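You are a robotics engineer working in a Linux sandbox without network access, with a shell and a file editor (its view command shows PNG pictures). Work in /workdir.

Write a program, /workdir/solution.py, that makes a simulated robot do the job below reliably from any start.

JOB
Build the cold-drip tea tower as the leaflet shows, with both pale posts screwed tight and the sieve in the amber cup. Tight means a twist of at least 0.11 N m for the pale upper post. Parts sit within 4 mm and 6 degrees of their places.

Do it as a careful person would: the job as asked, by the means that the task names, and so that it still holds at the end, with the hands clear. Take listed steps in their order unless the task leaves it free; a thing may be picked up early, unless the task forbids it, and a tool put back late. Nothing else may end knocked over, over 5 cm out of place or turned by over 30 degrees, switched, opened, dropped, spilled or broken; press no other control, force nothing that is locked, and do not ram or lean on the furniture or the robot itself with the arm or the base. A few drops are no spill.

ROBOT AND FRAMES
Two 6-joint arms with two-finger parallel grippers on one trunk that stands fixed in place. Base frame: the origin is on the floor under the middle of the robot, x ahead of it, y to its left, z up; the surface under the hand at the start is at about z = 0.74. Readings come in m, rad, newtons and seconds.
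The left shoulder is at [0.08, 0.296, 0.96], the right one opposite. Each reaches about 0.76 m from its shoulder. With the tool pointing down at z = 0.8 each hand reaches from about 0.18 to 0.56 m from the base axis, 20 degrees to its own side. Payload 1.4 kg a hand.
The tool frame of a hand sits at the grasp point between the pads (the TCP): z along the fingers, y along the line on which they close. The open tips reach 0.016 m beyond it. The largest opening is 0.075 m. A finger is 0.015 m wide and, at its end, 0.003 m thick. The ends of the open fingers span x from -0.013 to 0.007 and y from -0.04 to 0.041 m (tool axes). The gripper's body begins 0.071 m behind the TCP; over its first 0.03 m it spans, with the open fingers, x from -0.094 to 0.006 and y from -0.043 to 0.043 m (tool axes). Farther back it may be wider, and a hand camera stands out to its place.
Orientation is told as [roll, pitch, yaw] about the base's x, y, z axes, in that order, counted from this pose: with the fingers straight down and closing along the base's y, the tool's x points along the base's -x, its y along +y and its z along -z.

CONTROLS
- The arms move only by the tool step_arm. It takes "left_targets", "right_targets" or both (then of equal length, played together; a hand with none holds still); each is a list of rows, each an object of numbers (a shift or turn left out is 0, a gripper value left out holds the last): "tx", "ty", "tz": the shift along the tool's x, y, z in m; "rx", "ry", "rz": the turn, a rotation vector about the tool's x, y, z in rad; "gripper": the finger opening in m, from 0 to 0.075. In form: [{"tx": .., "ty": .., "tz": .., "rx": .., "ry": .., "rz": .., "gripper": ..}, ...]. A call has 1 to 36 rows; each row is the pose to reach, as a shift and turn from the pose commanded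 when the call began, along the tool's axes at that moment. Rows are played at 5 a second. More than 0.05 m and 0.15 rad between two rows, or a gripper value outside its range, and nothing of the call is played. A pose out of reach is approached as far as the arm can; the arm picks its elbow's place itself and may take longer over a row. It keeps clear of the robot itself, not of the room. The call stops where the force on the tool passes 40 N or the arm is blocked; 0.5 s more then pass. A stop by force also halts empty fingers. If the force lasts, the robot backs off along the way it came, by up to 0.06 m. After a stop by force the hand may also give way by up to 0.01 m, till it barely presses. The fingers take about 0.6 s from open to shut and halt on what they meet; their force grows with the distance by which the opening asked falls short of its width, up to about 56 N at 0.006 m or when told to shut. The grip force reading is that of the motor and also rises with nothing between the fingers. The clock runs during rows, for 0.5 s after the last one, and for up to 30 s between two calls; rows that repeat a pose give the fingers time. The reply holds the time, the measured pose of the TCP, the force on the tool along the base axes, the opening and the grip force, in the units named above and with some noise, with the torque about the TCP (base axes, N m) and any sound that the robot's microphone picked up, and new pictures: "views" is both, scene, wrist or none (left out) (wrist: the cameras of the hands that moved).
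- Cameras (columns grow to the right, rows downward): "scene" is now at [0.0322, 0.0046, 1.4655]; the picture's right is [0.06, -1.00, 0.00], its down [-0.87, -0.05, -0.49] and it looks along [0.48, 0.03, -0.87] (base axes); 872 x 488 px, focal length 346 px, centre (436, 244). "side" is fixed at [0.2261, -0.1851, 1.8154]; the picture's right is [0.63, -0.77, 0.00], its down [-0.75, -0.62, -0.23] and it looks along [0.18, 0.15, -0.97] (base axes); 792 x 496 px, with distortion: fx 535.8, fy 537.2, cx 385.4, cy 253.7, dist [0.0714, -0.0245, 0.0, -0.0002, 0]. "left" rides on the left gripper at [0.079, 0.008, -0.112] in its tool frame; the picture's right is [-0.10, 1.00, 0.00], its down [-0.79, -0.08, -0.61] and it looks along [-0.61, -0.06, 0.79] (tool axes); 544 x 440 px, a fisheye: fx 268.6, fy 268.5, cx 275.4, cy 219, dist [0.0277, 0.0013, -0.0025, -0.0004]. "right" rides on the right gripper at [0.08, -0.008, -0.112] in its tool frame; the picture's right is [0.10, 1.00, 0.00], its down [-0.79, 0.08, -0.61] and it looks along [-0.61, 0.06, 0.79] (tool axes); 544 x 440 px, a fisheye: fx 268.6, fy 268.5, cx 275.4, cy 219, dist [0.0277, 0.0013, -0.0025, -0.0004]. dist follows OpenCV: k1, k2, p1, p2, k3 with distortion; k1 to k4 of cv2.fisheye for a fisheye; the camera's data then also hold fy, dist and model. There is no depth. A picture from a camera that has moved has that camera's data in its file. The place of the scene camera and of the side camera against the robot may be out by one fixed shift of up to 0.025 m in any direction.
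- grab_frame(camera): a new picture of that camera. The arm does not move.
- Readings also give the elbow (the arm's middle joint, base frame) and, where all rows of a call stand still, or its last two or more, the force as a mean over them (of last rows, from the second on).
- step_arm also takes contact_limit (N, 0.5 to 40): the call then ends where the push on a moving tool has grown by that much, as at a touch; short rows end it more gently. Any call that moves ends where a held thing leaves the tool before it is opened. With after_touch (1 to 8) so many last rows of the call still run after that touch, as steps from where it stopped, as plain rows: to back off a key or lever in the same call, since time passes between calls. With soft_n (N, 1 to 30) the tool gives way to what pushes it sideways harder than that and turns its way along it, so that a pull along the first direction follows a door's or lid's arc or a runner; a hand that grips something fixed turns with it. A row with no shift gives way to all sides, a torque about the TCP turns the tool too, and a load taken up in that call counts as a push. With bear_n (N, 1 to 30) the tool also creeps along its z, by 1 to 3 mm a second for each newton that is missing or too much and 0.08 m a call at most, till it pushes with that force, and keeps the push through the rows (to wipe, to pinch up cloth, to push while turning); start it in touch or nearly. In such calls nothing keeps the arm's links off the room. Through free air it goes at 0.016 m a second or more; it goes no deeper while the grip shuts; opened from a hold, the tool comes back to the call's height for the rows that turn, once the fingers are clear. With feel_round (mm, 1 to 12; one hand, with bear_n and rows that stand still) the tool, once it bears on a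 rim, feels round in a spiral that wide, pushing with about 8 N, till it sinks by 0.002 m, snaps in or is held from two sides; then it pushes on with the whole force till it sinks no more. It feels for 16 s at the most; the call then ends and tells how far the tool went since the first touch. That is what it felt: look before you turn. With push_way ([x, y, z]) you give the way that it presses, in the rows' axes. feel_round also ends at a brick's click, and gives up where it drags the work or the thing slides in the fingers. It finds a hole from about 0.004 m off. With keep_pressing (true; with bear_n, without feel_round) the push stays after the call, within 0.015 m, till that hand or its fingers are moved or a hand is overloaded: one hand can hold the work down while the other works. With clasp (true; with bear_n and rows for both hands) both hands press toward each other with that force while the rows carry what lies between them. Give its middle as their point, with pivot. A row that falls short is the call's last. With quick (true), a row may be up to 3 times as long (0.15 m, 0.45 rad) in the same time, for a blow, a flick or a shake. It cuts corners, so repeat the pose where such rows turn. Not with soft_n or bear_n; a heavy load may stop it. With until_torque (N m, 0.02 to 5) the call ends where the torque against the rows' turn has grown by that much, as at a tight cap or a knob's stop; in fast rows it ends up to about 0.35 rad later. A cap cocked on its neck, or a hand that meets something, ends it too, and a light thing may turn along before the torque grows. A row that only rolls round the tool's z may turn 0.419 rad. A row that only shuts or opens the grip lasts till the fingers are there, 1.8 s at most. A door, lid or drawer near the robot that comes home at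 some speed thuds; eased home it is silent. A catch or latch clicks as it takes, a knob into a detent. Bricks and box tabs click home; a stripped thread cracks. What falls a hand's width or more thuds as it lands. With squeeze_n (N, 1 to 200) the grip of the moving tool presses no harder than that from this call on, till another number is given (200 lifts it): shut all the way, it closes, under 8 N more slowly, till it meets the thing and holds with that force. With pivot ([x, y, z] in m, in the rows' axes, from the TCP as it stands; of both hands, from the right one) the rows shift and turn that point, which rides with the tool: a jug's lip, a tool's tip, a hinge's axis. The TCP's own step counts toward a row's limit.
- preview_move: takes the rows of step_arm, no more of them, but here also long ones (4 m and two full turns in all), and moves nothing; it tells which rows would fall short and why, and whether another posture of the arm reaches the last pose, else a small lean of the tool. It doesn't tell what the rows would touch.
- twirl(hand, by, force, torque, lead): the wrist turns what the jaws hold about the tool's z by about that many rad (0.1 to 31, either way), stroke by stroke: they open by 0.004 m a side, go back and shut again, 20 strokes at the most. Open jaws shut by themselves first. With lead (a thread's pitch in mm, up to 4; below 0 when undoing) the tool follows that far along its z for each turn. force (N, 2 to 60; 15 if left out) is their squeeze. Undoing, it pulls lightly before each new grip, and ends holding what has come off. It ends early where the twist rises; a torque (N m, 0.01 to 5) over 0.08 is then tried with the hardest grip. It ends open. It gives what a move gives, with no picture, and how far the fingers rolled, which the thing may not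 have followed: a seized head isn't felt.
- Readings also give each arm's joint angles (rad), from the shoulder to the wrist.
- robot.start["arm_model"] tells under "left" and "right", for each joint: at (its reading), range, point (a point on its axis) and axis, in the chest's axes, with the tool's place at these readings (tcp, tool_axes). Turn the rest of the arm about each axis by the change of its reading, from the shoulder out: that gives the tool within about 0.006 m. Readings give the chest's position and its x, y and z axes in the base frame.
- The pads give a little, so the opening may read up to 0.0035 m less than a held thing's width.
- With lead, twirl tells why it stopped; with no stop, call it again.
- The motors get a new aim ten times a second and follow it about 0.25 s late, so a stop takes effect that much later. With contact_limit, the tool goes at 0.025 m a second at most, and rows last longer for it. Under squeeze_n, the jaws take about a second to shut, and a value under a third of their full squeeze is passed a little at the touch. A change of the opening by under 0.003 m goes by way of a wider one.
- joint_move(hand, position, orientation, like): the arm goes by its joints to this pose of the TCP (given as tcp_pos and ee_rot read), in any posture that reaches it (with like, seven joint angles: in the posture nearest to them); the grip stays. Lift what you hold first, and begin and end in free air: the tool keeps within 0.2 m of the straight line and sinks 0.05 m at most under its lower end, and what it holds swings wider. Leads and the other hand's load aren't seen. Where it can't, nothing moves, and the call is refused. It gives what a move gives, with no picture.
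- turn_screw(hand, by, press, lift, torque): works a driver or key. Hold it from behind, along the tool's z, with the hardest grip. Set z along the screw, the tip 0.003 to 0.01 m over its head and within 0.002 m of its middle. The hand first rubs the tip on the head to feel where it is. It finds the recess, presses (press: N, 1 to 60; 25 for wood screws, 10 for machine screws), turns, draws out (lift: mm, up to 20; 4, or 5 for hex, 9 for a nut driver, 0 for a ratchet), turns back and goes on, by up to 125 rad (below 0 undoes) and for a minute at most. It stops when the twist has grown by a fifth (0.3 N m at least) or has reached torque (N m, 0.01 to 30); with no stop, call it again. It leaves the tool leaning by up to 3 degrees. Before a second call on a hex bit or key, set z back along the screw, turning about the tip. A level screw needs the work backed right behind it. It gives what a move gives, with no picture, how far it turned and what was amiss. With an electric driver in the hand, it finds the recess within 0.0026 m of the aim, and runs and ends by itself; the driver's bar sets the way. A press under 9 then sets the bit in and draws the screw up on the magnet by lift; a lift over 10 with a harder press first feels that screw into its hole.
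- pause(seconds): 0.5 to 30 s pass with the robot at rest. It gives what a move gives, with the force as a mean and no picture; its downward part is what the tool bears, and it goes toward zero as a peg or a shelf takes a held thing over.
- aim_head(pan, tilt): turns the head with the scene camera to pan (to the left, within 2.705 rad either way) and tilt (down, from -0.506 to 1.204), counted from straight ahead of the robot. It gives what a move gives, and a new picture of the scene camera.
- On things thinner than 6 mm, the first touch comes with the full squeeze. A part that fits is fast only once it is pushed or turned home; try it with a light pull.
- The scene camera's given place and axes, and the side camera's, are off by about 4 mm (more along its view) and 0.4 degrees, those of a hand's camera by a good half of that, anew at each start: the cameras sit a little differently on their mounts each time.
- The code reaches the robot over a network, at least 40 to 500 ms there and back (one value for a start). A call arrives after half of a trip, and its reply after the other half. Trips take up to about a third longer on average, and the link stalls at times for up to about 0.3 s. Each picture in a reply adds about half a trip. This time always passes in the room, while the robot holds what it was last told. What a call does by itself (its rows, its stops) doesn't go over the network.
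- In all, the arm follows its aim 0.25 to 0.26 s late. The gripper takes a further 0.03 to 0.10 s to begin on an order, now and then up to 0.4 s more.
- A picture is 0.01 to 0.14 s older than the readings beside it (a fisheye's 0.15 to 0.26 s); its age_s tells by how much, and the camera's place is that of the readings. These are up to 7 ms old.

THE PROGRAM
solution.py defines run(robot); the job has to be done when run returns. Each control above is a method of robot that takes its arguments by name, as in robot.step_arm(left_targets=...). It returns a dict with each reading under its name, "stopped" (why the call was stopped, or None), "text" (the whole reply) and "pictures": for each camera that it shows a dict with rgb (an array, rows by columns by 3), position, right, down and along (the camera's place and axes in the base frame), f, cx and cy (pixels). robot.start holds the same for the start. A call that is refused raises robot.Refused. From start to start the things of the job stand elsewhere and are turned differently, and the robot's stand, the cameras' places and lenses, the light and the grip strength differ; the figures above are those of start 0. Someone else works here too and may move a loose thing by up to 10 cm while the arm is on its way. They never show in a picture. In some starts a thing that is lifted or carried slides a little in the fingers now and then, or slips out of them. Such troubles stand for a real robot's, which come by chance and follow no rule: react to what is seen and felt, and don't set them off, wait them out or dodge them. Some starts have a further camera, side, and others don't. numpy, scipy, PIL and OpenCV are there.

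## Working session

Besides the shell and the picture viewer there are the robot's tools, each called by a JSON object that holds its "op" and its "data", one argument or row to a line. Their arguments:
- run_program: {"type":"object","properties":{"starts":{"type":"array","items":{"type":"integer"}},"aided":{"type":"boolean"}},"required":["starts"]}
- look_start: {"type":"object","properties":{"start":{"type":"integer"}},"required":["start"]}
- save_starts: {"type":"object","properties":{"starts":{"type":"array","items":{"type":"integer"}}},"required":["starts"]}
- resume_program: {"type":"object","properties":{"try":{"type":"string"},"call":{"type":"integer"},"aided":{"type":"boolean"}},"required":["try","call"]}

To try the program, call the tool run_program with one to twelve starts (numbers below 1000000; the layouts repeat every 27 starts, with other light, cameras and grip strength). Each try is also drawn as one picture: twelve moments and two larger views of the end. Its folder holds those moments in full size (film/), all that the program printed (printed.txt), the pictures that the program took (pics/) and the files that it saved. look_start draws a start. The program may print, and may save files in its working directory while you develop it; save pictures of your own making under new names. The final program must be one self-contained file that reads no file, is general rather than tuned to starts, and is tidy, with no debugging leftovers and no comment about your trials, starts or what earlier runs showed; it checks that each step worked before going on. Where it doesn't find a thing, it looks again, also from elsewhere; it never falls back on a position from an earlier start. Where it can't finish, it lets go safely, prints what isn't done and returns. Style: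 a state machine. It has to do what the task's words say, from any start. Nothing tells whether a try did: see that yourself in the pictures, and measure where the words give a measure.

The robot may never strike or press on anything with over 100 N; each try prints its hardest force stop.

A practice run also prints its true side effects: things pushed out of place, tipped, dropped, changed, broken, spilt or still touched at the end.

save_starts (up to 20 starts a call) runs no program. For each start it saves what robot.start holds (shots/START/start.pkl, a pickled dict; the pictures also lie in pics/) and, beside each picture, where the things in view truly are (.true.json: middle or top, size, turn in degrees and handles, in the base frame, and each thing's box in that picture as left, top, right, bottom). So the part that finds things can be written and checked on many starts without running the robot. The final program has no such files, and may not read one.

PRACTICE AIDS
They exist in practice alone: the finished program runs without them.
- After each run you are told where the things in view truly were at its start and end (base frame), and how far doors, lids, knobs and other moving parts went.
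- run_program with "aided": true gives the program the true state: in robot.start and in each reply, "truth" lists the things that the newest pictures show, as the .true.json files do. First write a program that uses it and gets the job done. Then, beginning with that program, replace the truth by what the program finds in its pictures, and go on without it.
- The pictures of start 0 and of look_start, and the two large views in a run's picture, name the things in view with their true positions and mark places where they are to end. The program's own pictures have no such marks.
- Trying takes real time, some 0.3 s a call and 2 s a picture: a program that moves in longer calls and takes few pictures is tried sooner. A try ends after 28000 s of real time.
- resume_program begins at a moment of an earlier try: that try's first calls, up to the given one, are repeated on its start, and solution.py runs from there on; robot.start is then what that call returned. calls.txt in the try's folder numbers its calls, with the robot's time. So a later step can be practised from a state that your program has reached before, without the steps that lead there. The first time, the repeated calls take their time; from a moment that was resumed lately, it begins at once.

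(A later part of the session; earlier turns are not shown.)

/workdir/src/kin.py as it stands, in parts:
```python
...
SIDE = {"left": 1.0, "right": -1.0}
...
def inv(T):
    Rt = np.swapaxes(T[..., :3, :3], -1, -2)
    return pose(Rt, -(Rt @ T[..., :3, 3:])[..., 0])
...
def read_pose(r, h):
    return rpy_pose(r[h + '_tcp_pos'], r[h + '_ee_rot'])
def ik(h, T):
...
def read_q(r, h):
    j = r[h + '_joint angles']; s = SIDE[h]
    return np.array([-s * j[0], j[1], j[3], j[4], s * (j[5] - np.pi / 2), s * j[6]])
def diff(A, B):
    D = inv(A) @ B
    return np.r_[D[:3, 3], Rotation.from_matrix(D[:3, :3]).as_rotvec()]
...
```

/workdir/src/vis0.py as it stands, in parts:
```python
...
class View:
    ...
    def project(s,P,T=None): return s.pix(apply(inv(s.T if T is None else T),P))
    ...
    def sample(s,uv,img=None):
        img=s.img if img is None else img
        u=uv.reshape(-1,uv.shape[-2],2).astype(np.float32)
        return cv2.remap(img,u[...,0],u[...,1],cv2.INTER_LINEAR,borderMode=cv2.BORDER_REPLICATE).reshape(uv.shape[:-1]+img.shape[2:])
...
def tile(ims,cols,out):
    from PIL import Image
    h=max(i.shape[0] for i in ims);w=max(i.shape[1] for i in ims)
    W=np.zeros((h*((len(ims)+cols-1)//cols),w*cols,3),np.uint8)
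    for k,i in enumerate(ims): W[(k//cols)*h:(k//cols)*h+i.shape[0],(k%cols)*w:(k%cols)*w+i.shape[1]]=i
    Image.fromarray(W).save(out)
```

View /workdir/tmp/m2.png

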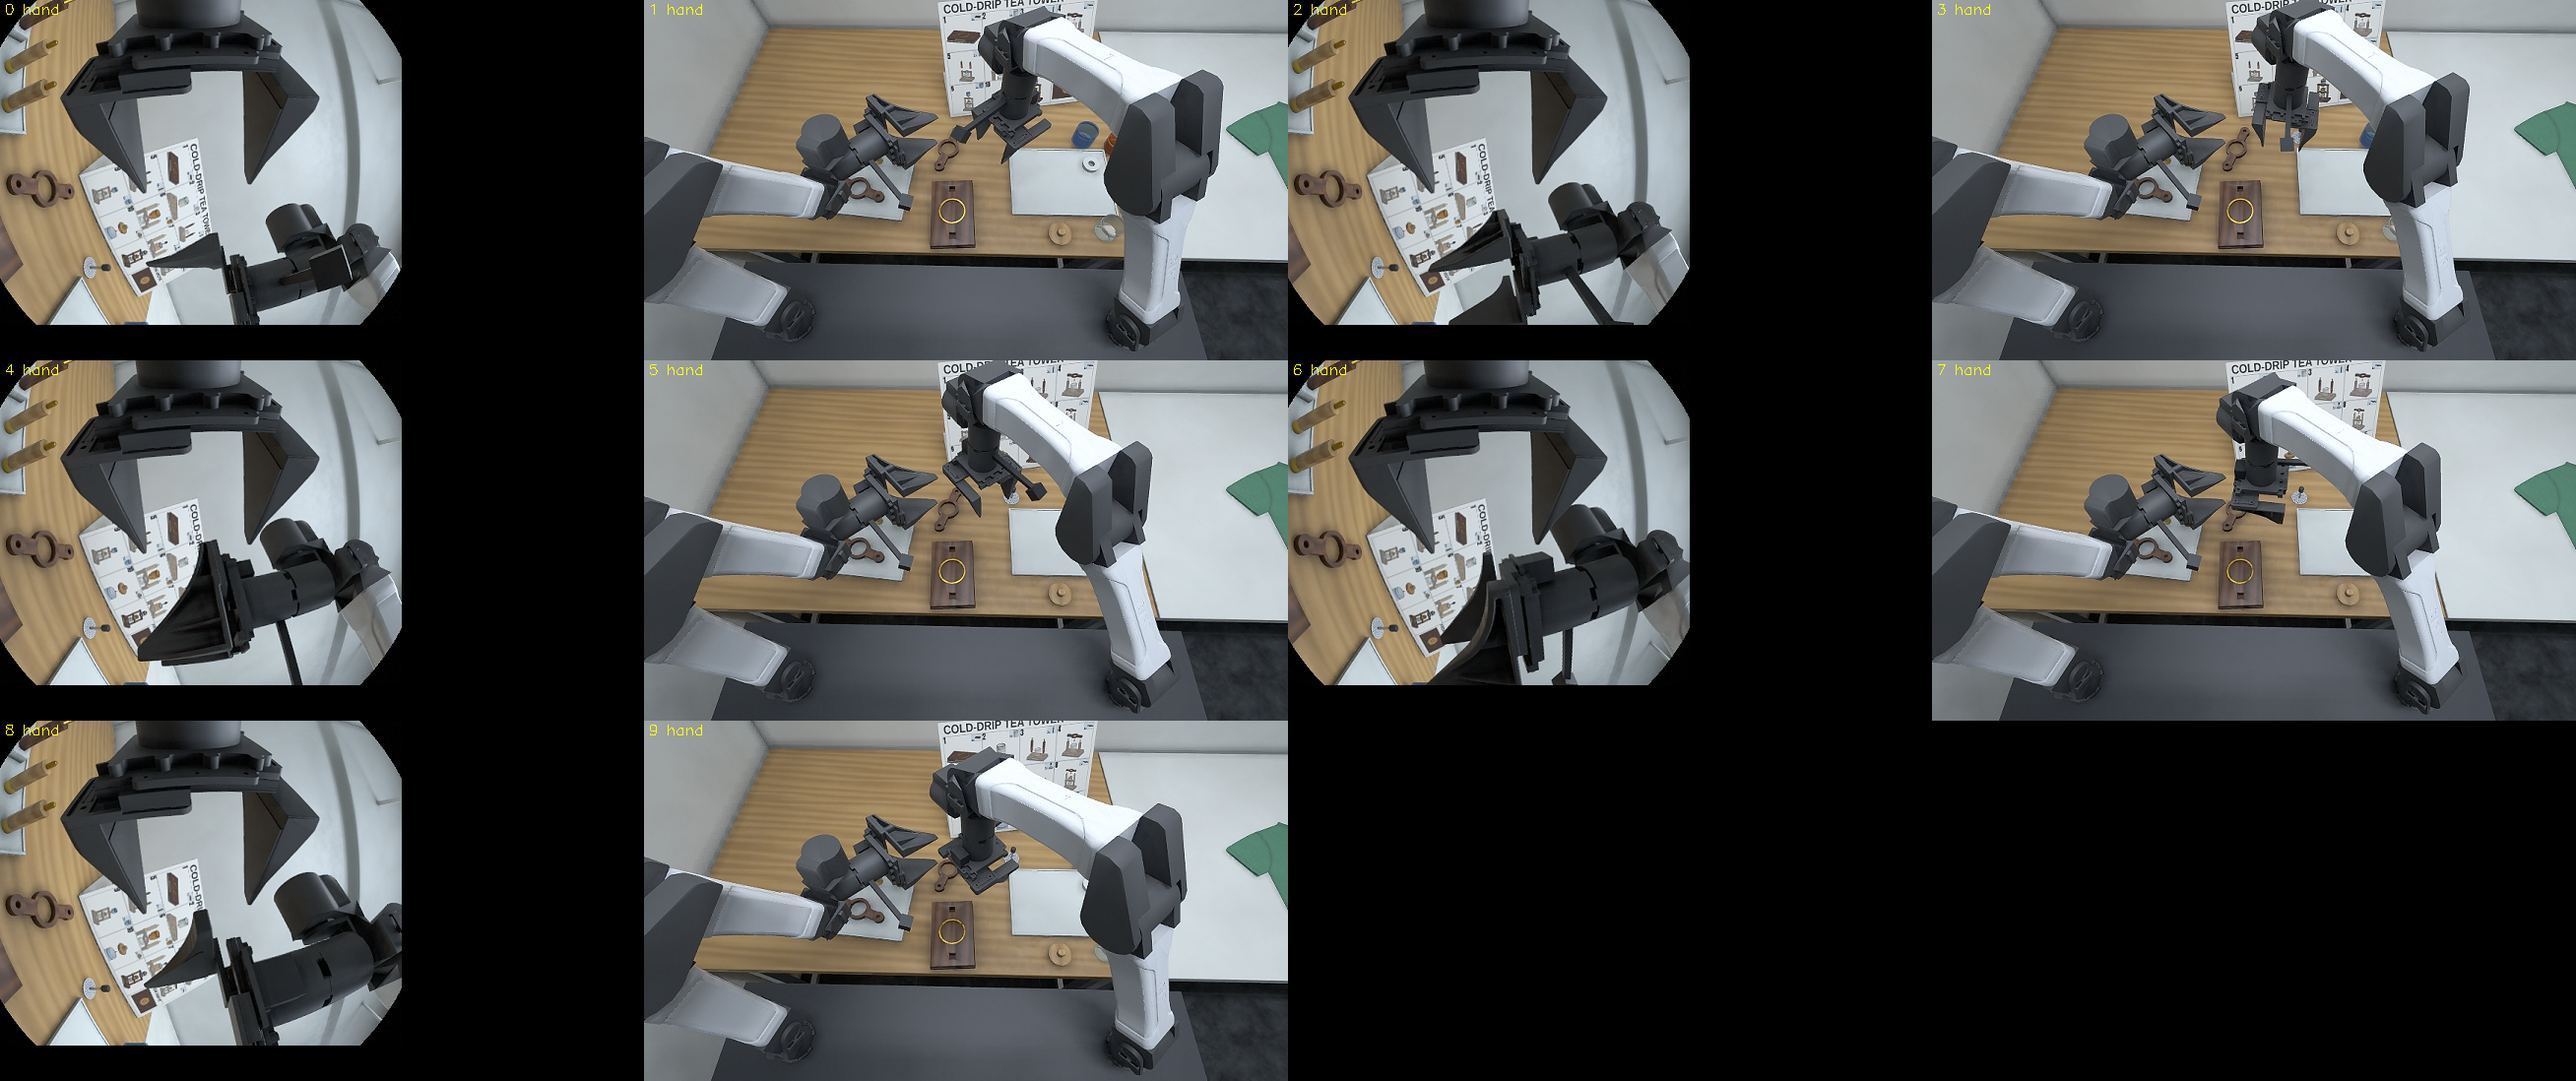

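View /workdir/tmp/m.png

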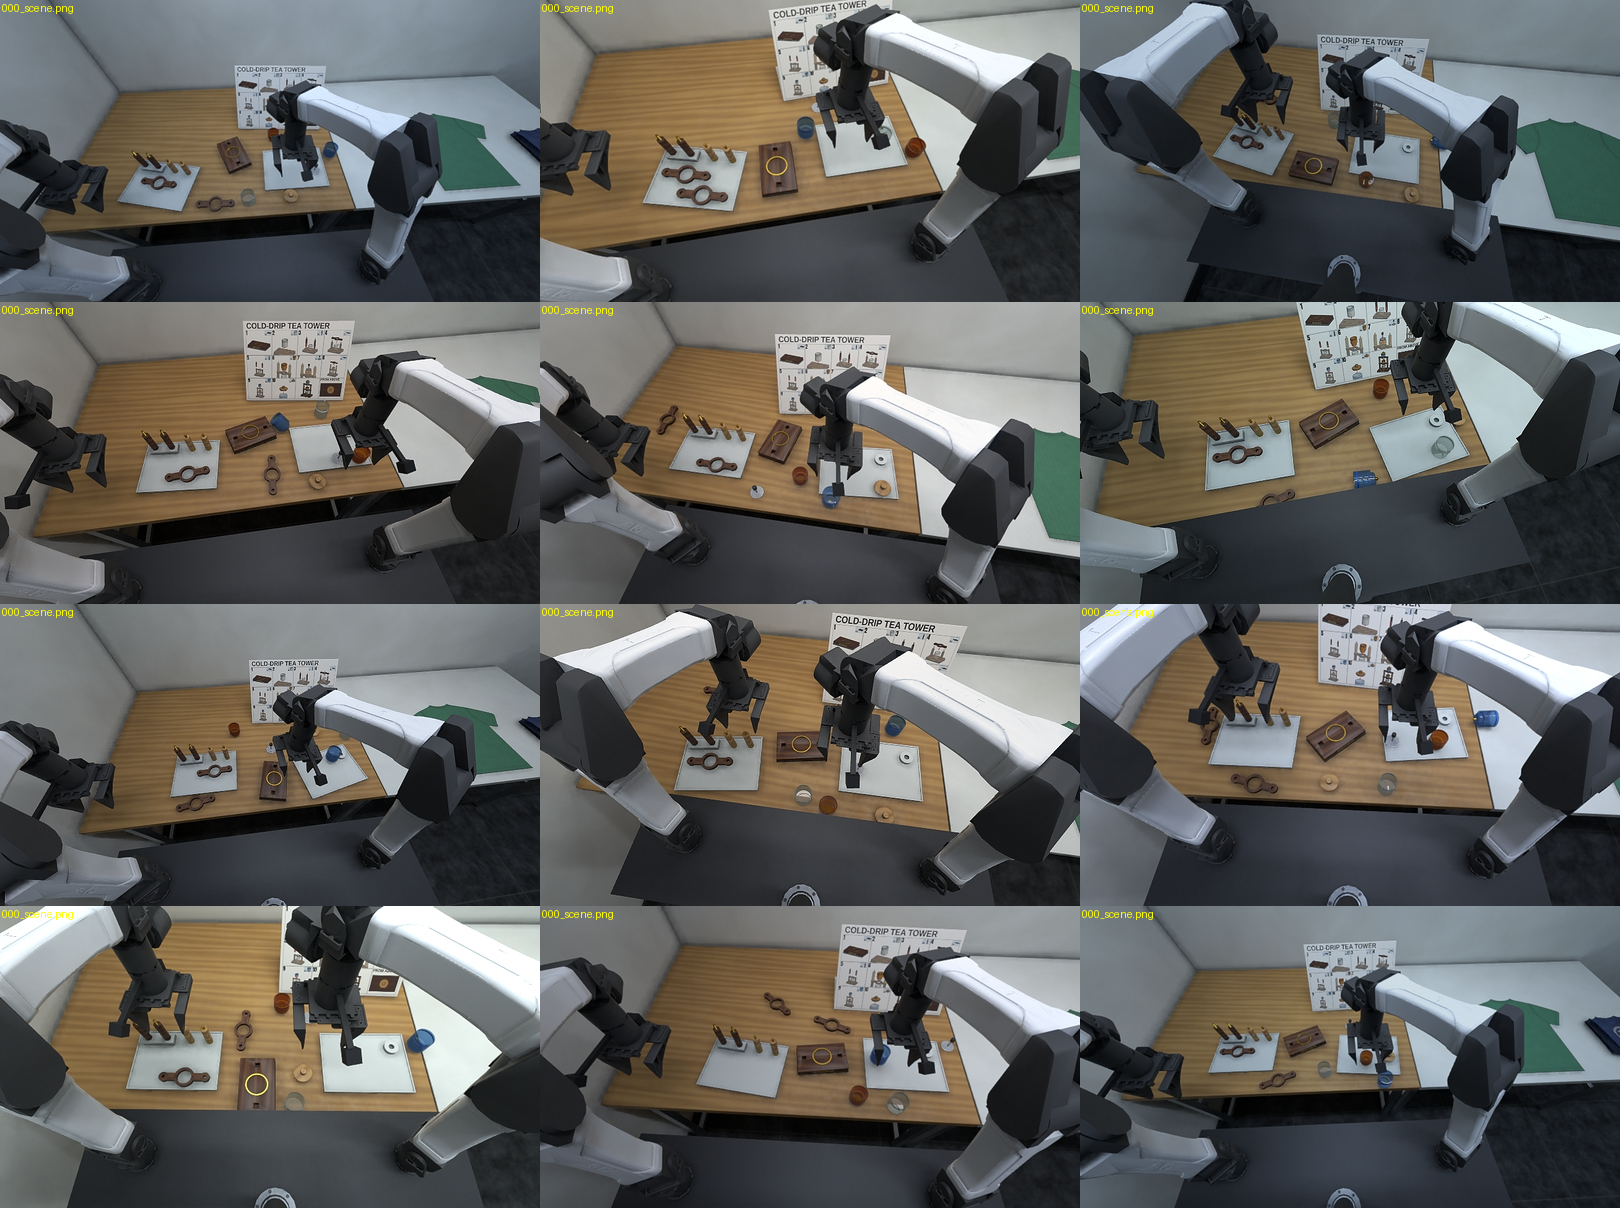

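```bash
cd /workdir; cat > crop.py <<'E'
import sys;sys.path.insert(0,'src')
from vis0 import *
import pickle
# usage: crop.py cols scale run:idx:l,t,w,h[:r] ...  (coords in the 180-rotated picture)
cols=int(sys.argv[1]); sc=float(sys.argv[2]); ims=[]; cache={}
for a in sys.argv[3:]:
    run,i,b,*r=a.split(':'); D=cache.setdefault(run,None) or pickle.load(open('runs/'+run+'/data.pkl','rb'))['shots']; cache[run]=D
    l,t,w,h=map(int,b.split(',')); s=D[int(i)]; im=s['pic']['rgb']
    if s['cam']!='scene': im=im[::-1,::-1]
    im=im[t:t+h,l:l+w]
    if r: im=np.rot90(im,int(r[0]))
    ims.append(cv2.resize((255*(im/255.)**.7).astype(np.uint8),None,fx=sc,fy=sc,interpolation=cv2.INTER_CUBIC))
tile(ims,cols,'tmp/m.png')
E
python3 crop.py 4 2.6 007_start3:13:190,290,150,150:1 007_start3:17:200,285,150,150:1 007_start3:25:180,280,150,150:1 007_start3:29:170,290,150,150:1 009_start3:3:170,270,150,150:1 009_start3:12:200,180,150,150 009_start3:11:190,320,190,120 009_start3:5:170,240,190,130 009_start3:1:90,170,170,150 009_start3:1:260,170,170,150 009_start3:13:360,230,150,150 009_start3:11:190,160,190,150
```

```text
(no output)
```

View /workdir/tmp/m.png

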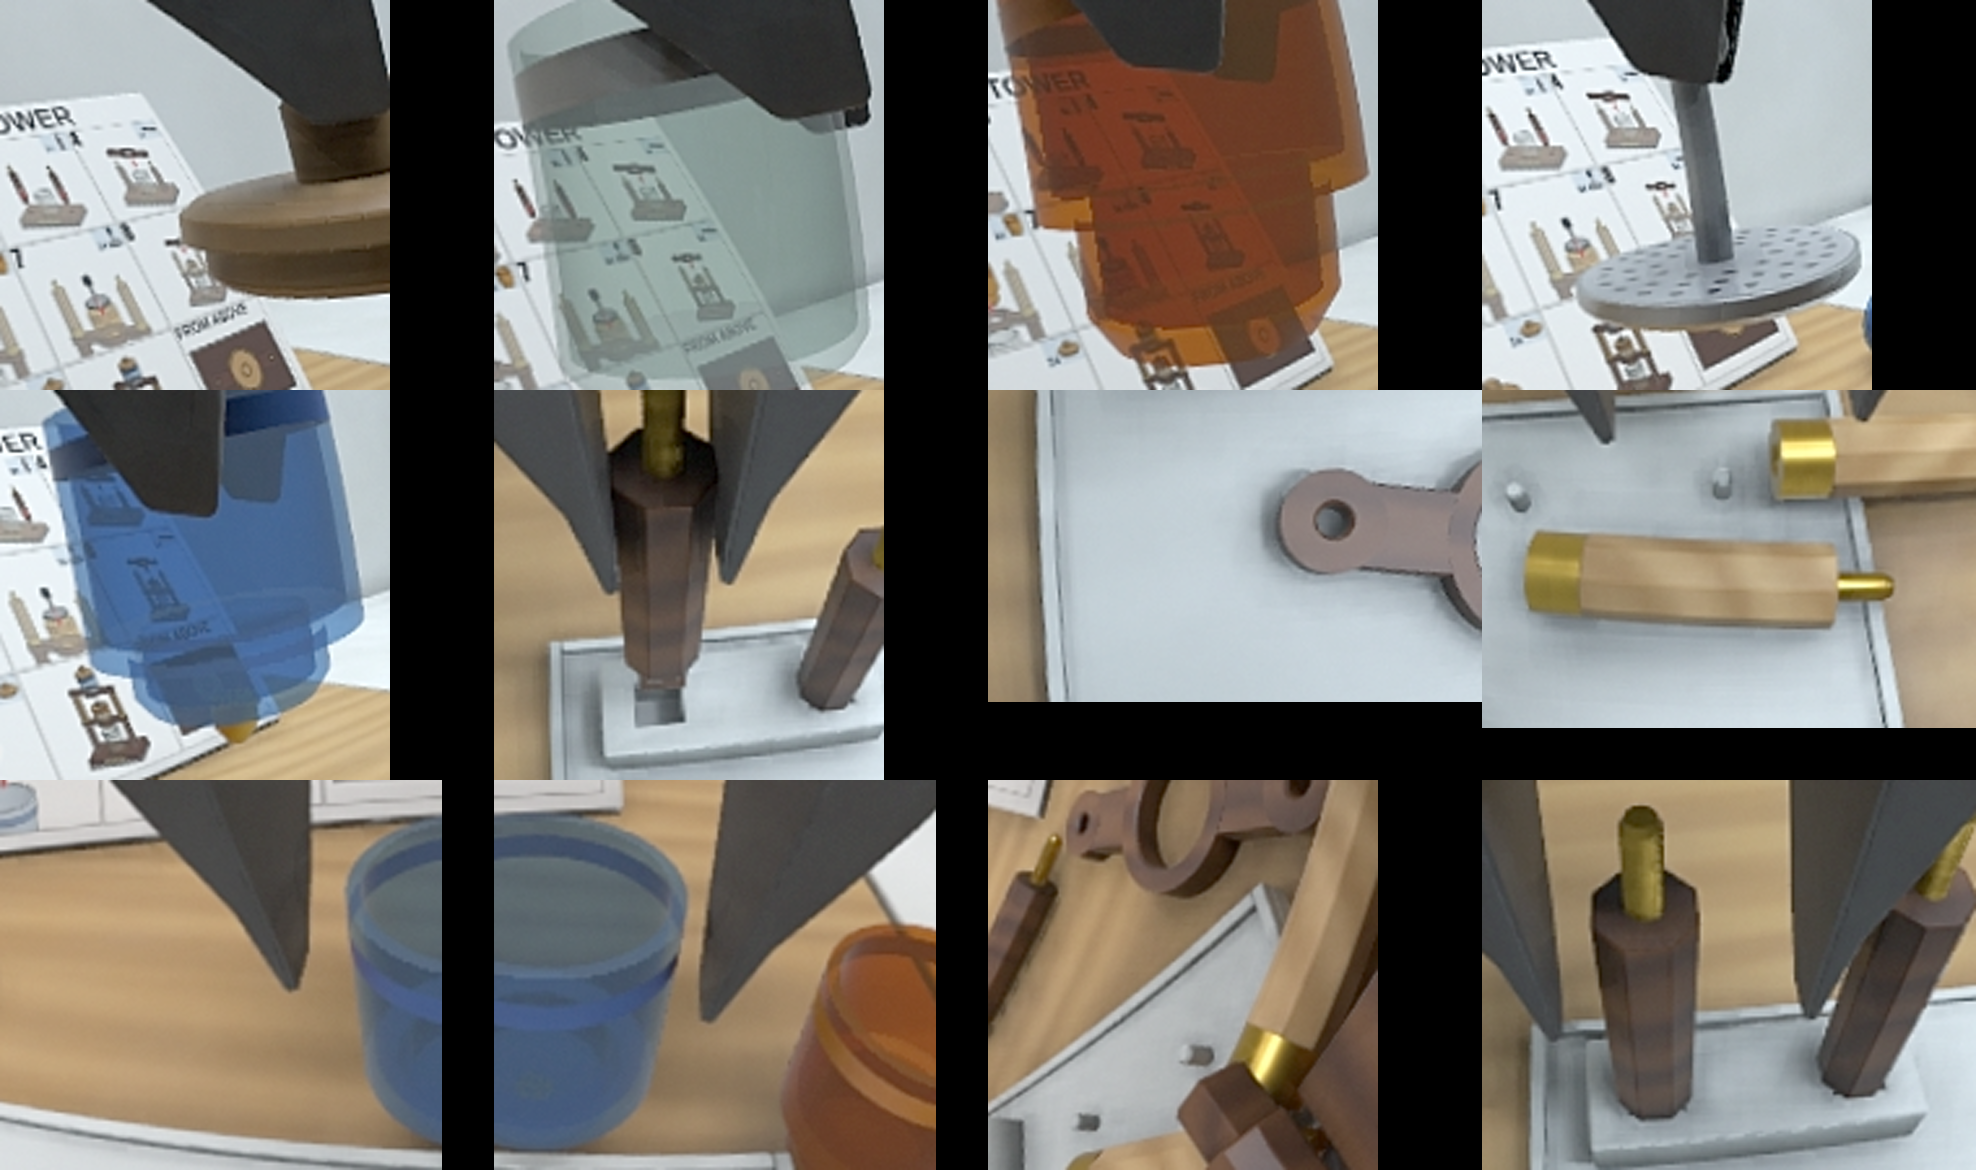

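```bash
cd /workdir; mkdir -p old mod; cp src/*.py old/; cat an4.py | head -60; python3 - <<'E'
import pickle,numpy as np
s=pickle.load(open('shots/3/start.pkl','rb'))
print(s.keys()); print({k:(v if k!='rgb' else v.shape) for k,v in s['pictures']['left'].items()}); print({k:(v if k!='rgb' else v.shape) for k,v in s['pictures']['scene'].items()})
import sys; sys.path.insert(0,'src')
from vis0 import *
np.set_printoptions(precision=4,suppress=True,linewidth=200)
for k in (0,3,7):
  s=pickle.load(open(f'shots/{k}/start.pkl','rb'))
  for h in SIDE:
    v=View(s['pictures'][h]); M=inv(read_pose(s,h))@v.T; print(k,h,M[:3,3],M[:3,0],M[:3,2],v.f,v.c, np.abs(ik(h,read_pose(s,h))-read_q(s,h)).max())
print(s['left_tcp_pos'],s['left_ee_rot'],s['left_joint angles'],s['left_finger_gap'])
E
```

```text
import sys;sys.path.insert(0,'src')
from ba import *
import pickle
np.set_printoptions(precision=2,suppress=True,linewidth=200,floatmode='fixed')
def grav(h,q):
    F=frames(h,q); ax=[2,1,1,1,0,2]
    com=[(F[1],[0,0,.132],1.47),(F[2],[.12,0,.05],.98),(F[3],[0,0,-.05],.47),(F[4],[0,0,-.02],.4),(F[5],[0.0,0,-.08],.7)]
    tau=np.zeros(6)
    for j in range(1,6):
        for k,(T,c,m) in enumerate(com):
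            if k+1>=j: tau[j]+=F[j][:3,ax[j]]@np.cross(apply(T,np.array(c))-F[j][:3,3],[0,0,-9.81*m])
    return tau
for run in sys.argv[1:]:
  D=pickle.load(open(run+'/cams.pkl','rb'))
  for h in SIDE:
    S=[d for d in D if d['cam']==h and d['inl']>.8]
    for d in S:
        d['Tt']=read_pose(d['r'],h); d['q']=ik(h,d['Tt']); d['X']=inv(d['Tt'])@d['T0']; d['tau']=grav(h,d['q']); d['W']=np.linalg.cholesky(np.linalg.inv(d['cov']+np.diag([2e-4]*3+[1e-3]*3)**2)).T
        d['lag']=np.tanh((ik(h,d['C'][h])-d['q'])/0.003)
    for mode in [0,1,2,3]:
        def err(x,d):
            q=d['q']+x[:6]+(mode>0)*x[6:12]*d['tau']+(mode==2)*x[24:30]*d['lag']+(mode==3)*x[24:30]*np.tanh(d['tau']/np.array([1,.5,.5,.1,.1,.03]))
            return diff(twist(x[18:24])@fk(h,q)@d['X']@twist(x[12:18]),d['Tc'])
        def f(x): return np.r_[np.concatenate([d['W']@err(x,d) for d in S]),x[:6]/.05,x[6:12]/.02,x[12:15]/.002,x[15:18]/.005,x[18:21]/.001,x[21:24]/[.001,.001,.005],x[24:30]/.01]
        o=least_squares(f,np.zeros(30),loss='soft_l1',x_scale=.001); x=o.x
        E=np.array([err(x,d) for d in S])
        tcp=np.array([ (twist(e)@inv(d['X']))[:3,3]-inv(d['X'])[:3,3] for e,d in zip(E,S)])
        print(run[-7:],h,len(S),mode,'cost %.0f'%o.cost,'tcp',tcp.std(0)*1000,'rot',np.degrees(E[:,3:].std(0)),'off',np.degrees(x[:6]),'\n      comp',np.degrees(x[7:12]),'he',x[12:15]*1000,np.degrees(x[15:18]),'bl',np.degrees(x[24:30]) if mode>1 else '')
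dict_keys(['stopped', 'text', 'time_s', 'left_tcp_pos', 'left_ee_rot', 'left_wrist_force', 'left_ft_torque', 'left_finger_gap', 'left_grip_force', 'left_joint angles', 'left_elbow', 'right_tcp_pos', 'right_ee_rot', 'right_wrist_force', 'right_ft_torque', 'right_finger_gap', 'right_grip_force', 'right_joint angles', 'right_elbow', 'chest position', 'chest axes', 'head pan, tilt', 'pictures', 'arm_model'])
{'position': array([0.205 , 0.4303, 1.0759]), 'right': array([0.0876, 0.9962, 0.004 ]), 'down': array([ 0.7939, -0.0722,  0.6038]), 'along': array([ 0.6018, -0.0497, -0.7972]), 'f': 268.6, 'cx': 275.4, 'cy': 219.0, 'fy': 268.5, 'dist': array([ 0.0277,  0.0013, -0.0025, -0.0004]), 'model': 'fisheye', 'age_s': 0.238, 'rgb': (440, 544, 3)}
{'position': array([0.0292, 0.0015, 1.4629]), 'right': array([ 0.0199, -0.9998,  0.    ]), 'down': array([-0.8899, -0.0177, -0.4559]), 'along': array([ 0.4558,  0.0091, -0.89  ]), 'f': 403.0, 'cx': 436.0, 'cy': 244.0, 'age_s': 0.13, 'rgb': (488, 872, 3)}
0 left [ 0.0796  0.0082 -0.1113] [-0.0974  0.9952 -0.0012] [-0.6092 -0.0586  0.7908] [268.6 268.5] [275.4 219. ] 0.0009256819473804079
0 right [ 0.0793 -0.0075 -0.1116] [ 0.0971  0.9953 -0.0002] [-0.6087  0.0596  0.7911] [268.6 268.5] [275.4 219. ] 0.0008643053691267388
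3 left [ 0.0793  0.0084 -0.111 ] [-0.0965  0.9953  0.    ] [-0.6092 -0.0591  0.7908] [268.6 268.5] [275.4 219. ] 0.0012671990212775874
3 right [ 0.079  -0.0079 -0.1118] [ 0.0984  0.9952 -0.0009] [-0.6089  0.0609  0.7909] [268.6 268.5] [275.4 219. ] 0.000985832225366301
7 left [ 0.0789  0.0083 -0.1113] [-0.0983  0.9952  0.0007] [-0.611  -0.0609  0.7893] [268.6 268.5] [275.4 219. ] 0.0009943493673967296
7 right [ 0.0789 -0.0082 -0.1116] [0.0971 0.9953 0.0015] [-0.6098  0.0583  0.7904] [268.6 268.5] [275.4 219. ] 0.0018186236851371884
[0.303, 0.2549, 1.0259] [-0.011, -0.012, -0.009] [0.152, 0.072, 0.0, 1.567, 1.489, 1.562, 0.143] 0.0751
```

```bash
cd /workdir; cat > mod/a_geometry.py <<'E'
import itertools

import cv2
import numpy as np
from scipy.spatial.transform import Rotation

# ---------------------------------------------------------------- poses and kinematics

TABLE = 0.74
MM, DEG = 0.001, np.pi / 180
SIDE = {"left": 1.0, "right": -1.0}
DOWN = np.diag([-1.0, 1.0, -1.0])
UP = np.array([0.0, 0.0, 1.0])
UPPER_ARM, FOREARM, FOREARM_BEND = 0.264, np.hypot(0.245, 0.06), np.arctan2(0.06, 0.245)
JOINT_AXES = (2, 1, 1, 1, 0, 2)
JOINT_LOW = np.array([-1.9, -1.45, 0.25, -1.49, -1.49, -2.01])
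JOINT_HIGH = np.array([1.9, 2.0, 2.95, 1.49, 1.49, 2.01])
RANDOM = np.random.default_rng(0)


def norm(v):
    return np.sqrt((v * v).sum(-1))


def unit(v):
    v = np.asarray(v, float)
    return v / (norm(v)[..., None] + 1e-12)


def pose(R, p):
    R, p = np.asarray(R, float), np.asarray(p, float)
    T = np.zeros(np.broadcast_shapes(R.shape[:-2], p.shape[:-1]) + (4, 4))
    T[..., :3, :3], T[..., :3, 3], T[..., 3, 3] = R, p, 1
    return T


def turn(axis, angle):
    """The pose that turns about a coordinate axis (0, 1 or 2)."""
    angle = np.asarray(angle, float)
    T = np.zeros(angle.shape + (4, 4))
    i, j = (axis + 1) % 3, (axis + 2) % 3
    T[..., axis, axis] = T[..., 3, 3] = 1
    T[..., i, i] = T[..., j, j] = np.cos(angle)
    T[..., j, i], T[..., i, j] = np.sin(angle), -np.sin(angle)
    return T


def shift(x=0.0, y=0.0, z=0.0):
    return pose(np.eye(3), np.stack(np.broadcast_arrays(x, y, z), -1))


def inv(T):
    Rt = np.swapaxes(T[..., :3, :3], -1, -2)
    return pose(Rt, -(Rt @ T[..., :3, 3:])[..., 0])


def apply(T, points):
    """Points (n, 3) under one pose or a stack of poses."""
    return points @ np.swapaxes(T[..., :3, :3], -1, -2) + T[..., None, :3, 3]


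def twist(v):
    """The pose with shift v[:3] and rotation vector v[3:]."""
    return pose(Rotation.from_rotvec(v[..., 3:]).as_matrix(), v[..., :3])


def between(A, B):
    """Shift and rotation vector from pose A to pose B, in A's axes."""
    D = inv(A) @ B
    return np.concatenate([D[..., :3, 3], Rotation.from_matrix(D[..., :3, :3]).as_rotvec()], -1)


def nudge(T, v):
    """T shifted by v[:3] and turned by v[3:] about its own origin, both in the outer axes."""
    return pose(twist(v)[..., :3, :3] @ T[:3, :3], T[:3, 3] + v[..., :3])


def adjoint(R, p):
    """Maps a twist given in axes R at point p to the outer axes and origin."""
    A = np.zeros((6, 6))
    A[:3, :3] = A[3:, 3:] = R
    A[:3, 3:] = np.cross(p, R.T).T
    return A


def lean(T):
    """The angle between a pose's z axis and the vertical."""
    return np.arccos(np.clip(T[..., 2, 2], -1, 1))


def heading(T):
    return np.arctan2(T[..., 1, 0], T[..., 0, 0])


def wrap(angle, period=2 * np.pi):
    return (angle + period / 2) % period - period / 2


def tool_pose(point, azimuth=0.0, tilt=0.0, spin=0.0):
    """The tool at a point, leaning by tilt from straight down so that it points along azimuth."""
    return pose(np.eye(3), point) @ turn(2, azimuth) @ turn(1, -tilt) @ turn(2, spin) @ pose(DOWN, np.zeros(3))


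def shoulder(side):
    return np.array([0.06, 0.3 * SIDE[side], 0.96])


def links(side, q):
    """The frames of the six links and of the tool for joint angles q."""
    offsets = (shoulder(side), (0.02, 0, 0), (0, 0, UPPER_ARM), (0.245, 0, 0.06), (0, 0, -0.074), (0, 0, 0))
    angles = q - np.array([0, 0, np.pi / 2, np.pi / 2, 0, 0])
    T, frames = np.eye(4), []
    for k in range(6):
        T = T @ shift(*offsets[k]) @ turn(JOINT_AXES[k], angles[..., k])
        frames.append(T)
    return frames + [T @ pose(DOWN, (-0.044, 0, -0.1663))]


def joints(side, T):
    """Joint angles for tool poses, with NaN where a pose is out of reach."""
    R = T[..., :3, :3]
    wrist = T[..., :3, 3] + R @ np.array([-0.044, 0, -0.1663]) - shoulder(side)
    swing = np.arctan2(wrist[..., 1], wrist[..., 0])
    M = turn(2, -swing)[..., :3, :3] @ R @ DOWN
    pitch = np.arctan2(M[..., 0, 2], M[..., 2, 2])
    r = np.hypot(wrist[..., 0], wrist[..., 1]) + 0.074 * np.sin(pitch) - 0.02
    z = wrist[..., 2] + 0.074 * np.cos(pitch)
    c = (r * r + z * z - UPPER_ARM ** 2 - FOREARM ** 2) / (2 * UPPER_ARM * FOREARM)
    bend = np.arccos(np.where(abs(c) <= 1, c, np.nan))
    lift = np.arctan2(r, z) - np.arctan2(FOREARM * np.sin(bend), UPPER_ARM + FOREARM * np.cos(bend))
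    elbow = bend + FOREARM_BEND
    return np.stack([swing, lift, elbow, pitch - lift - elbow + np.pi, -np.arcsin(np.clip(M[..., 1, 2], -1, 1)),
                     np.arctan2(M[..., 1, 0], M[..., 1, 1])], -1)


def joint_room(q):
    """The least angle left to a joint's end or to the stretched elbow; negative out of reach."""
    room = np.minimum((q - JOINT_LOW).min(-1), (JOINT_HIGH - q).min(-1))
    return np.nan_to_num(np.minimum(room, 0.5 * (q[..., 2] - FOREARM_BEND - 0.3)), nan=-1.0)
E
cat > mod/b_shapes.py <<'E'
from a_geometry import *

# ---------------------------------------------------------------- the shapes of things

# How red, green and blue usually change from the inside of an outline to its outside.
NEUTRAL, DARK, HOLLOW = (0, 0, 0), (1, 1, 1), (-1, -1, -1)
BLUE, AMBER, BRASS, WHITE = (1, 0, -0.3), (-0.2, 0.6, 0.8), (-0.5, -0.6, 0.7), (0, -0.3, -1)


class Shape:
    """A rigid body as solids (for clearance and hiding) and edges (for matching), all in mm."""

    def __init__(self, tone=NEUTRAL, opaque=True, spacing=2.0):
        self.tone, self.opaque, self.spacing = tone, opaque, spacing
        self.solids = np.zeros((0, 8))
        self.curves = np.zeros((0, 17))
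        self.walls = []

    def solid(self, z0, z1, r=0.0, hole=None, half=(0, 0), at=(0, 0)):
        """Adds an upright prism: a rectangle widened by r, with a round hole if given."""
        row = [*at, (z0 + z1) / 2, *half, (z1 - z0) / 2, r, hole or -1e3]
        self.solids = np.vstack([self.solids, np.array(row) * MM])
        centre, reach = self.solids[:, :3], self.solids[:, 3:6] + self.solids[:, 6:7] * [1, 1, 0]
        self.low, self.high = (centre - reach).min(0), (centre + reach).max(0)
        self.middle, self.radius = (self.low + self.high) / 2, norm(self.high - self.low) / 2
        return self

    def curve(self, points, along, faces, outline=1.0, crease=0.0, tone=None, keep=None):
        """Adds an edge between two faces, with its weights as an outline and as a crease."""
        columns = [points * MM, along, *faces, unit(self.tone if tone is None else tone), [outline, crease]]
        rows = np.hstack([np.broadcast_to(c, (len(points), np.shape(c)[-1])) for c in columns])
        self.curves = np.vstack([self.curves, rows if keep is None else rows[keep(points)]])

    def line(self, a, b, faces, **looks):
        a, b = np.array(a, float), np.array(b, float)
        n = max(2, int(norm(b - a) / self.spacing))
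        self.curve(a + (np.arange(n)[:, None] + 0.5) / n * (b - a), unit(b - a), faces, **looks)

    def lathe(self, profile, sides=0, half=(0, 0), at=(0, 0), ribs=0.0, **looks):
        """Adds the edges of a profile of (radius, height, crease weight), swept round or with flat sides.

        The profile has the material on its left; its first and last corner get no edge of their own.
        """
        corners = np.array([c[:2] for c in profile], float)
        steps = unit(np.diff(corners, axis=0))
        normals = np.c_[steps[:, 1], -steps[:, 0]]
        centre = np.array([*at, 0.0])

        def outward(angle, radial=1.0, up=0.0):
            return np.stack(np.broadcast_arrays(radial * np.cos(angle), radial * np.sin(angle), up), -1)

        def corner(k, r, z):
            angle = (k + 0.5) * 2 * np.pi / sides
            return centre + outward(angle, r / np.cos(np.pi / sides), z) + np.sign(outward(angle)) * [*half, 0]

        for i in range(1, len(profile) - 1):
            r, z, crease = profile[i]
            convex = steps[i - 1, 0] * steps[i, 1] >= steps[i - 1, 1] * steps[i, 0]
            weights = dict(looks, outline=float(convex), crease=crease)
            for k in range(sides):
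                faces = [outward(k * 2 * np.pi / sides, *n) for n in normals[i - 1:i + 1]]
                self.line(corner(k - 1, r, z), corner(k, r, z), faces, **weights)
            if not sides:
                angle = np.linspace(0, 2 * np.pi, max(12, int(2 * np.pi * r / self.spacing)), endpoint=False)
                faces = [outward(angle, *n) for n in normals[i - 1:i + 1]]
                self.curve(centre + outward(angle, r, z), outward(angle + np.pi / 2), faces, **weights)
        for a, b, n in zip(corners, corners[1:], normals):
            if n[0] < 0.3 or b[1] - a[1] < 2.5:
                continue
            for k in range(sides):
                faces = [outward(j * 2 * np.pi / sides, *n) for j in (k, k + 1)]
                self.line(corner(k, *a), corner(k, *b), faces, crease=ribs, **looks)
            if not sides:
                self.walls.append((centre * MM, a * MM, b * MM, unit(looks.get("tone", self.tone))))
        return self

    def distance(self, points):
        """The signed distance of points (in the shape's frame) from its solids."""
        x, y, z = points[..., 0], points[..., 1], points[..., 2]
        least = np.full(x.shape, np.inf)
        for cx, cy, cz, hx, hy, hz, r, hole in self.solids:
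            dx, dy, dz = abs(x - cx) - hx, abs(y - cy) - hy, abs(z - cz) - hz
            flat = np.hypot(np.maximum(dx, 0), np.maximum(dy, 0)) + np.minimum(np.maximum(dx, dy), 0) - r
            if hole > 0:
                flat = np.maximum(flat, hole - np.hypot(x - cx, y - cy))
            least = np.minimum(least, np.hypot(np.maximum(flat, 0), np.maximum(dz, 0))
                               + np.minimum(np.maximum(flat, dz), 0))
        return least

    def edges(self, eye):
        """The edge points that face an eye, as rows of point, tangent, outward way, tone and weight."""
        c = self.curves
        sight = unit(eye - c[:, :3])
        first, second = (c[:, 6:9] * sight).sum(1), (c[:, 9:12] * sight).sum(1)
        outline = first * second <= 0
        weight = np.where(outline, c[:, 15], c[:, 16] * np.where(first > 0, 1.0, 0.0 if self.opaque else 0.5))
        weight = weight * (abs((c[:, 3:6] * sight).sum(1)) < 0.97)
        rows = [np.c_[c[:, :6], c[:, 6:9] + c[:, 9:12], c[:, 12:15] * outline[:, None], weight][weight > 0]]
        for centre, a, b, tone in self.walls:
            offset = eye - centre
            touch = (a[0] + (b[0] - a[0]) / (b[1] - a[1]) * (eye[2] - a[1])) / (norm(offset[:2]) + 1e-9)
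            if abs(touch) < 0.97:
                n = max(2, int(norm(b - a) / (self.spacing * MM)))
                r, z = (a + (np.arange(n)[:, None] + 0.5) / n * (b - a)).T
                for angle in np.arctan2(offset[1], offset[0]) + np.arccos(touch) * np.array([-1, 1]):
                    out = np.array([np.cos(angle), np.sin(angle), 0])
                    rest = np.r_[unit((b[0] - a[0]) * out + (b[1] - a[1]) * UP), out, tone, 1.0]
                    rows.append(np.c_[centre + r[:, None] * out + z[:, None] * UP, np.tile(rest, (n, 1))])
        return np.vstack(rows)
E
cat > mod/dims.py <<'E'
# parametric shapes for measuring (development only)
from b_shapes import *
import json, os
D = dict(
 plinth=dict(tx=85.5,ty=53,tz=24.5,bx=87.5,by=54.5,bz=5,ro=32.4,ri=29.3,rz=30,rz2=29,sx=62,sh=8),
 beaker=dict(r=27,ri=24.5,h=58,b0=45,b1=51,r0=27),
 cup=dict(r=26.5,ri=24,h=60,b0=47,b1=53,zs=22,rn=20,zc=4,rc=16.5),
 flask=dict(r=28.5,ri=26,h=73,b0=60,b1=66,zs=26,rn=20,zb=12,zc=15,rc=17,rt=4),
 lid=dict(rp=25,zp=6,r=29,zd=11,zc=14,rk=9.2,h=28,rp0=24.5,rk0=9.2),
 sieve=dict(r=23,zd=3,rs=3,zk=36,rk=7,h=50),
 dark=dict(t=7,zt=16,r=10.5,zb=99,rs=4,h=121,zs=119,rs1=2.5),
 pale=dict(rf=10.5,zf=14,r=10.5,zb=80,rp=3,h=94,zp=92,rp1=1.8),
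 yoke=dict(ro=29.5,ri=21.5,h=12,sx=62,rb=13.5,rh=5,w=10.5,hb=12,hb0=0),
 board=dict(hx=135,hy=100,hz=9.5,w=4,fz=8),
 rack=dict(x=-65,y=65,hx=46,hy=16,h=27,sh=7.5,dx=30),
 stand=dict(x=85,y=55,ro=22,ri=8,h=20),
)
if os.path.exists('/workdir/dims.json'):
    for k,v in json.load(open('/workdir/dims.json')).items(): D[k].update(v)
def plinth(tx,ty,tz,bx,by,bz,ro,ri,rz,rz2,sx,sh):
    s=Shape(DARK,spacing=3).solid(0,tz,half=(tx,ty)).solid(0,bz,half=(bx,by)).solid(tz,rz,ro,hole=ri)
    s.lathe([(0,bz+.1),(0,tz,.3),(-9,tz)],4,(tx,ty))
    s.lathe([(-9,0),(0,0,0),(0,2)],4,(bx,by))
    s.lathe([(ro,rz-2),(ro,rz,0),(ri,rz)],tone=BRASS)
    s.lathe([(ro-1,tz),(ro,tz,0),(ro,tz+2)],tone=BRASS)
    s.lathe([(ro,rz2),(ri,rz2,0),(ri,tz)],tone=BRASS)
    for x in (-sx,sx): s.lathe([(sh+2,tz),(sh,tz,.5),(sh,9)],4,at=(x,0),tone=HOLLOW)
    return s
def beaker(r,ri,h,b0,b1,r0):
    return Shape(opaque=False).solid(0,h,r,hole=ri).solid(0,3,r).lathe([(0,0),(r0,0,.3),(r,b0,.8),(r,b1,.8),(r,h,.3),(ri,h,.3),(ri,3)])
def cup(r,ri,h,b0,b1,zs,rn,zc,rc):
    return Shape(AMBER,False).solid(zs,h,r,hole=ri).solid(0,zs+2,rn).lathe([(0,0),(rc,0,0),(rn,zc,0),(rn,zs,0),(r,zs,.3),(r,b0,.6),(r,b1,.6),(r,h,.4),(ri,h,.4),(ri,zs)])
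def flask(r,ri,h,b0,b1,zs,rn,zb,zc,rc,rt):
    s=Shape(BLUE,False).solid(zs,h,r,hole=ri).solid(zb,zs+2,rn).solid(0,zb,rt).lathe([(0,zb),(rc,zb,0),(rn,zc,0),(rn,zs,0),(r,zs,.3),(r,b0,.6),(r,b1,.6),(r,h,.4),(ri,h,.4),(ri,zs)])
    return s
def lid(rp,zp,r,zd,zc,rk,h,rp0,rk0):
    return Shape().solid(0,zp,rp).solid(zp,zd,r).solid(zd,h,rk).lathe([(0,0),(rp0,0,0),(rp,zp,0),(r,zp,.5),(r,zd,.6),(rk0,zc,.6),(rk,h,.6),(0,h)])
def sieve(r,zd,rs,zk,rk,h):
    s=Shape().solid(0,zd,r).solid(zd,zk,rs).solid(zk,h,rk)
    return s.lathe([(0,0),(r,0,.5),(r,zd,.6),(rs,zd,0),(rs,zk)]).lathe([(rs,zk),(rk,zk,0),(rk,h,0),(0,h)],tone=DARK)
def dark(t,zt,r,zb,rs,h,zs,rs1):
    s=Shape(DARK).solid(0,zt,half=(t,t)).solid(zt,zb,r).solid(zb,h,rs)
    s.lathe([(0,0),(t,0,.2),(t,zt)],4,ribs=.2).lathe([(t,zt),(r,zt,.2),(r,zb,.3),(0,zb)],8,ribs=.2)
    return s.lathe([(r,zb),(rs,zb,.6),(rs,zs,0),(rs1,h,0),(0,h)],tone=NEUTRAL)
def pale(rf,zf,r,zb,rp,h,zp,rp1):
    s=Shape().solid(0,zb,r).solid(zb,h,rp)
    s.lathe([(0,0),(rf,0,.5),(rf,zf,.8),(rf,zf+1)],tone=BRASS).lathe([(r,zf),(r,zb,.4),(0,zb)],8,ribs=.3)
    return s.lathe([(r,zb),(rp,zb,.6),(rp,zp,0),(rp1,h,0),(0,h)],tone=BRASS)
def yoke(ro,ri,h,sx,rb,rh,w,hb,hb0):
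    s=Shape(DARK).solid(0,h,ro,hole=ri)
    def off_bar(p): return (abs(p[:,1])>w+.5)|(abs(p[:,0])>sx)
    s.lathe([(ri,0),(ro,0,.3),(ro,h,.3),(ri,h)],keep=off_bar).lathe([(ro,h),(ri,h,.3),(ri,0,.3),(ro,0)])
    for k in (-1,1):
        s.solid(0,h,rb,hole=rh,at=(k*sx,0)).solid(0,h,half=(14,w),at=(k*39,0))
        s.lathe([(rh,0),(rb,0,.3),(rb,h,.3),(rh,h)],at=(k*sx,0),keep=off_bar).lathe([(rb,h),(rh,h,.6),(rh,0,.6),(rb,0)],at=(k*sx,0),tone=NEUTRAL)
        for y,(z,up) in itertools.product((-1,1),((hb0,-1),(hb,1))):
            s.line((k*29,y*w,z),(k*52,y*w,z),((0,y,0),(0,0,up)),crease=.3)
    return s
def board(hx,hy,hz,w,fz):
    return Shape(WHITE,spacing=5).solid(0,hz,half=(hx,hy)).lathe([(-9,0),(0,0,0),(0,hz,0),(-w,hz)],4,(hx,hy))
def rack(x,y,hx,hy,h,sh,dx):
    s=Shape(spacing=3).solid(8,h,half=(hx,hy),at=(x,y)).lathe([(0,8),(0,h,1),(-9,h)],4,(hx,hy),(x,y))
    return s
def stand(x,y,ro,ri,h):
    return Shape().solid(8,h,ro,hole=ri,at=(x,y)).lathe([(ro,8),(ro,h,1),(ri,h,1),(ri,8)],at=(x,y))
def make(k,**over): return globals()[k](**{**D[k],**over})
E
```

```text
(no output)
```

```bash
cd /workdir; cat > fing.py <<'E'
import sys;sys.path.insert(0,'src')
from vis0 import *
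import pickle
np.set_printoptions(precision=1,suppress=True,linewidth=200)
# rectify own-camera pictures on the tool plane x=const
ims=[]
for k in (3,14,7):
  s=pickle.load(open(f'shots/{k}/start.pkl','rb'))
  for h in SIDE:
    v=View(s['pictures'][h]); M=inv(read_pose(s,h))@v.T
    y,z=np.meshgrid(np.arange(-90,90,.3)*1e-3,np.arange(-110,25,.3)*1e-3)
    uv=v.project(np.stack([0*y+.006,y,z],-1),M)
    im=v.sample(uv,v.rgb); im=(255*(im/255.)**.6).astype(np.uint8).copy()
    for yy in range(-80,81,20): cv2.line(im,(int((yy+90)/.3),0),(int((yy+90)/.3),500),(0,255,0),1)
    for zz in range(-100,21,20): cv2.line(im,(0,int((zz+110)/.3)),(700,int((zz+110)/.3)),(0,255,0),1)
    ims.append(im)
tile(ims,3,'tmp/m.png')
# side view of the right hand, rectified on its finger plane
D=pickle.load(open('runs/007_start3/data.pkl','rb'))['shots']
ims=[]
for i in (4,17,25,29):
    s=D[i]; v=View(s['pic']); T=read_pose(s['r'],'right'); g=s['r']['right_finger_gap']; M=inv(T)@v.T; sg=np.sign(M[1,3]); print(i,M[:3,3]*1000,g)
    x,z=np.meshgrid(np.arange(-130,110,.5)*1e-3,np.arange(-260,40,.5)*1e-3)
    im=v.sample(v.project(np.stack([x,0*x+sg*(g/2+.004),z],-1),M),v.rgb); im=(255*(im/255.)**.6).astype(np.uint8).copy()
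    for yy in range(-120,111,20): cv2.line(im,(int((yy+130)/.5),0),(int((yy+130)/.5),700),(0,255,0) if yy else (255,0,0),1)
    for zz in range(-260,41,20): cv2.line(im,(0,int((zz+260)/.5)),(700,int((zz+260)/.5)),(0,255,0) if zz else (255,0,0),1)
    ims.append(im)
tile(ims,4,'tmp/m2.png')
E
python3 fing.py
```

```text
4 [ 31.7 209.  -53.6] 0.075
17 [ 12.1 118.5  18.6] 0.0526
25 [ 31.3 110.   14.5] 0.0529
29 [ 30.6 109.1   9.4] 0.014
```

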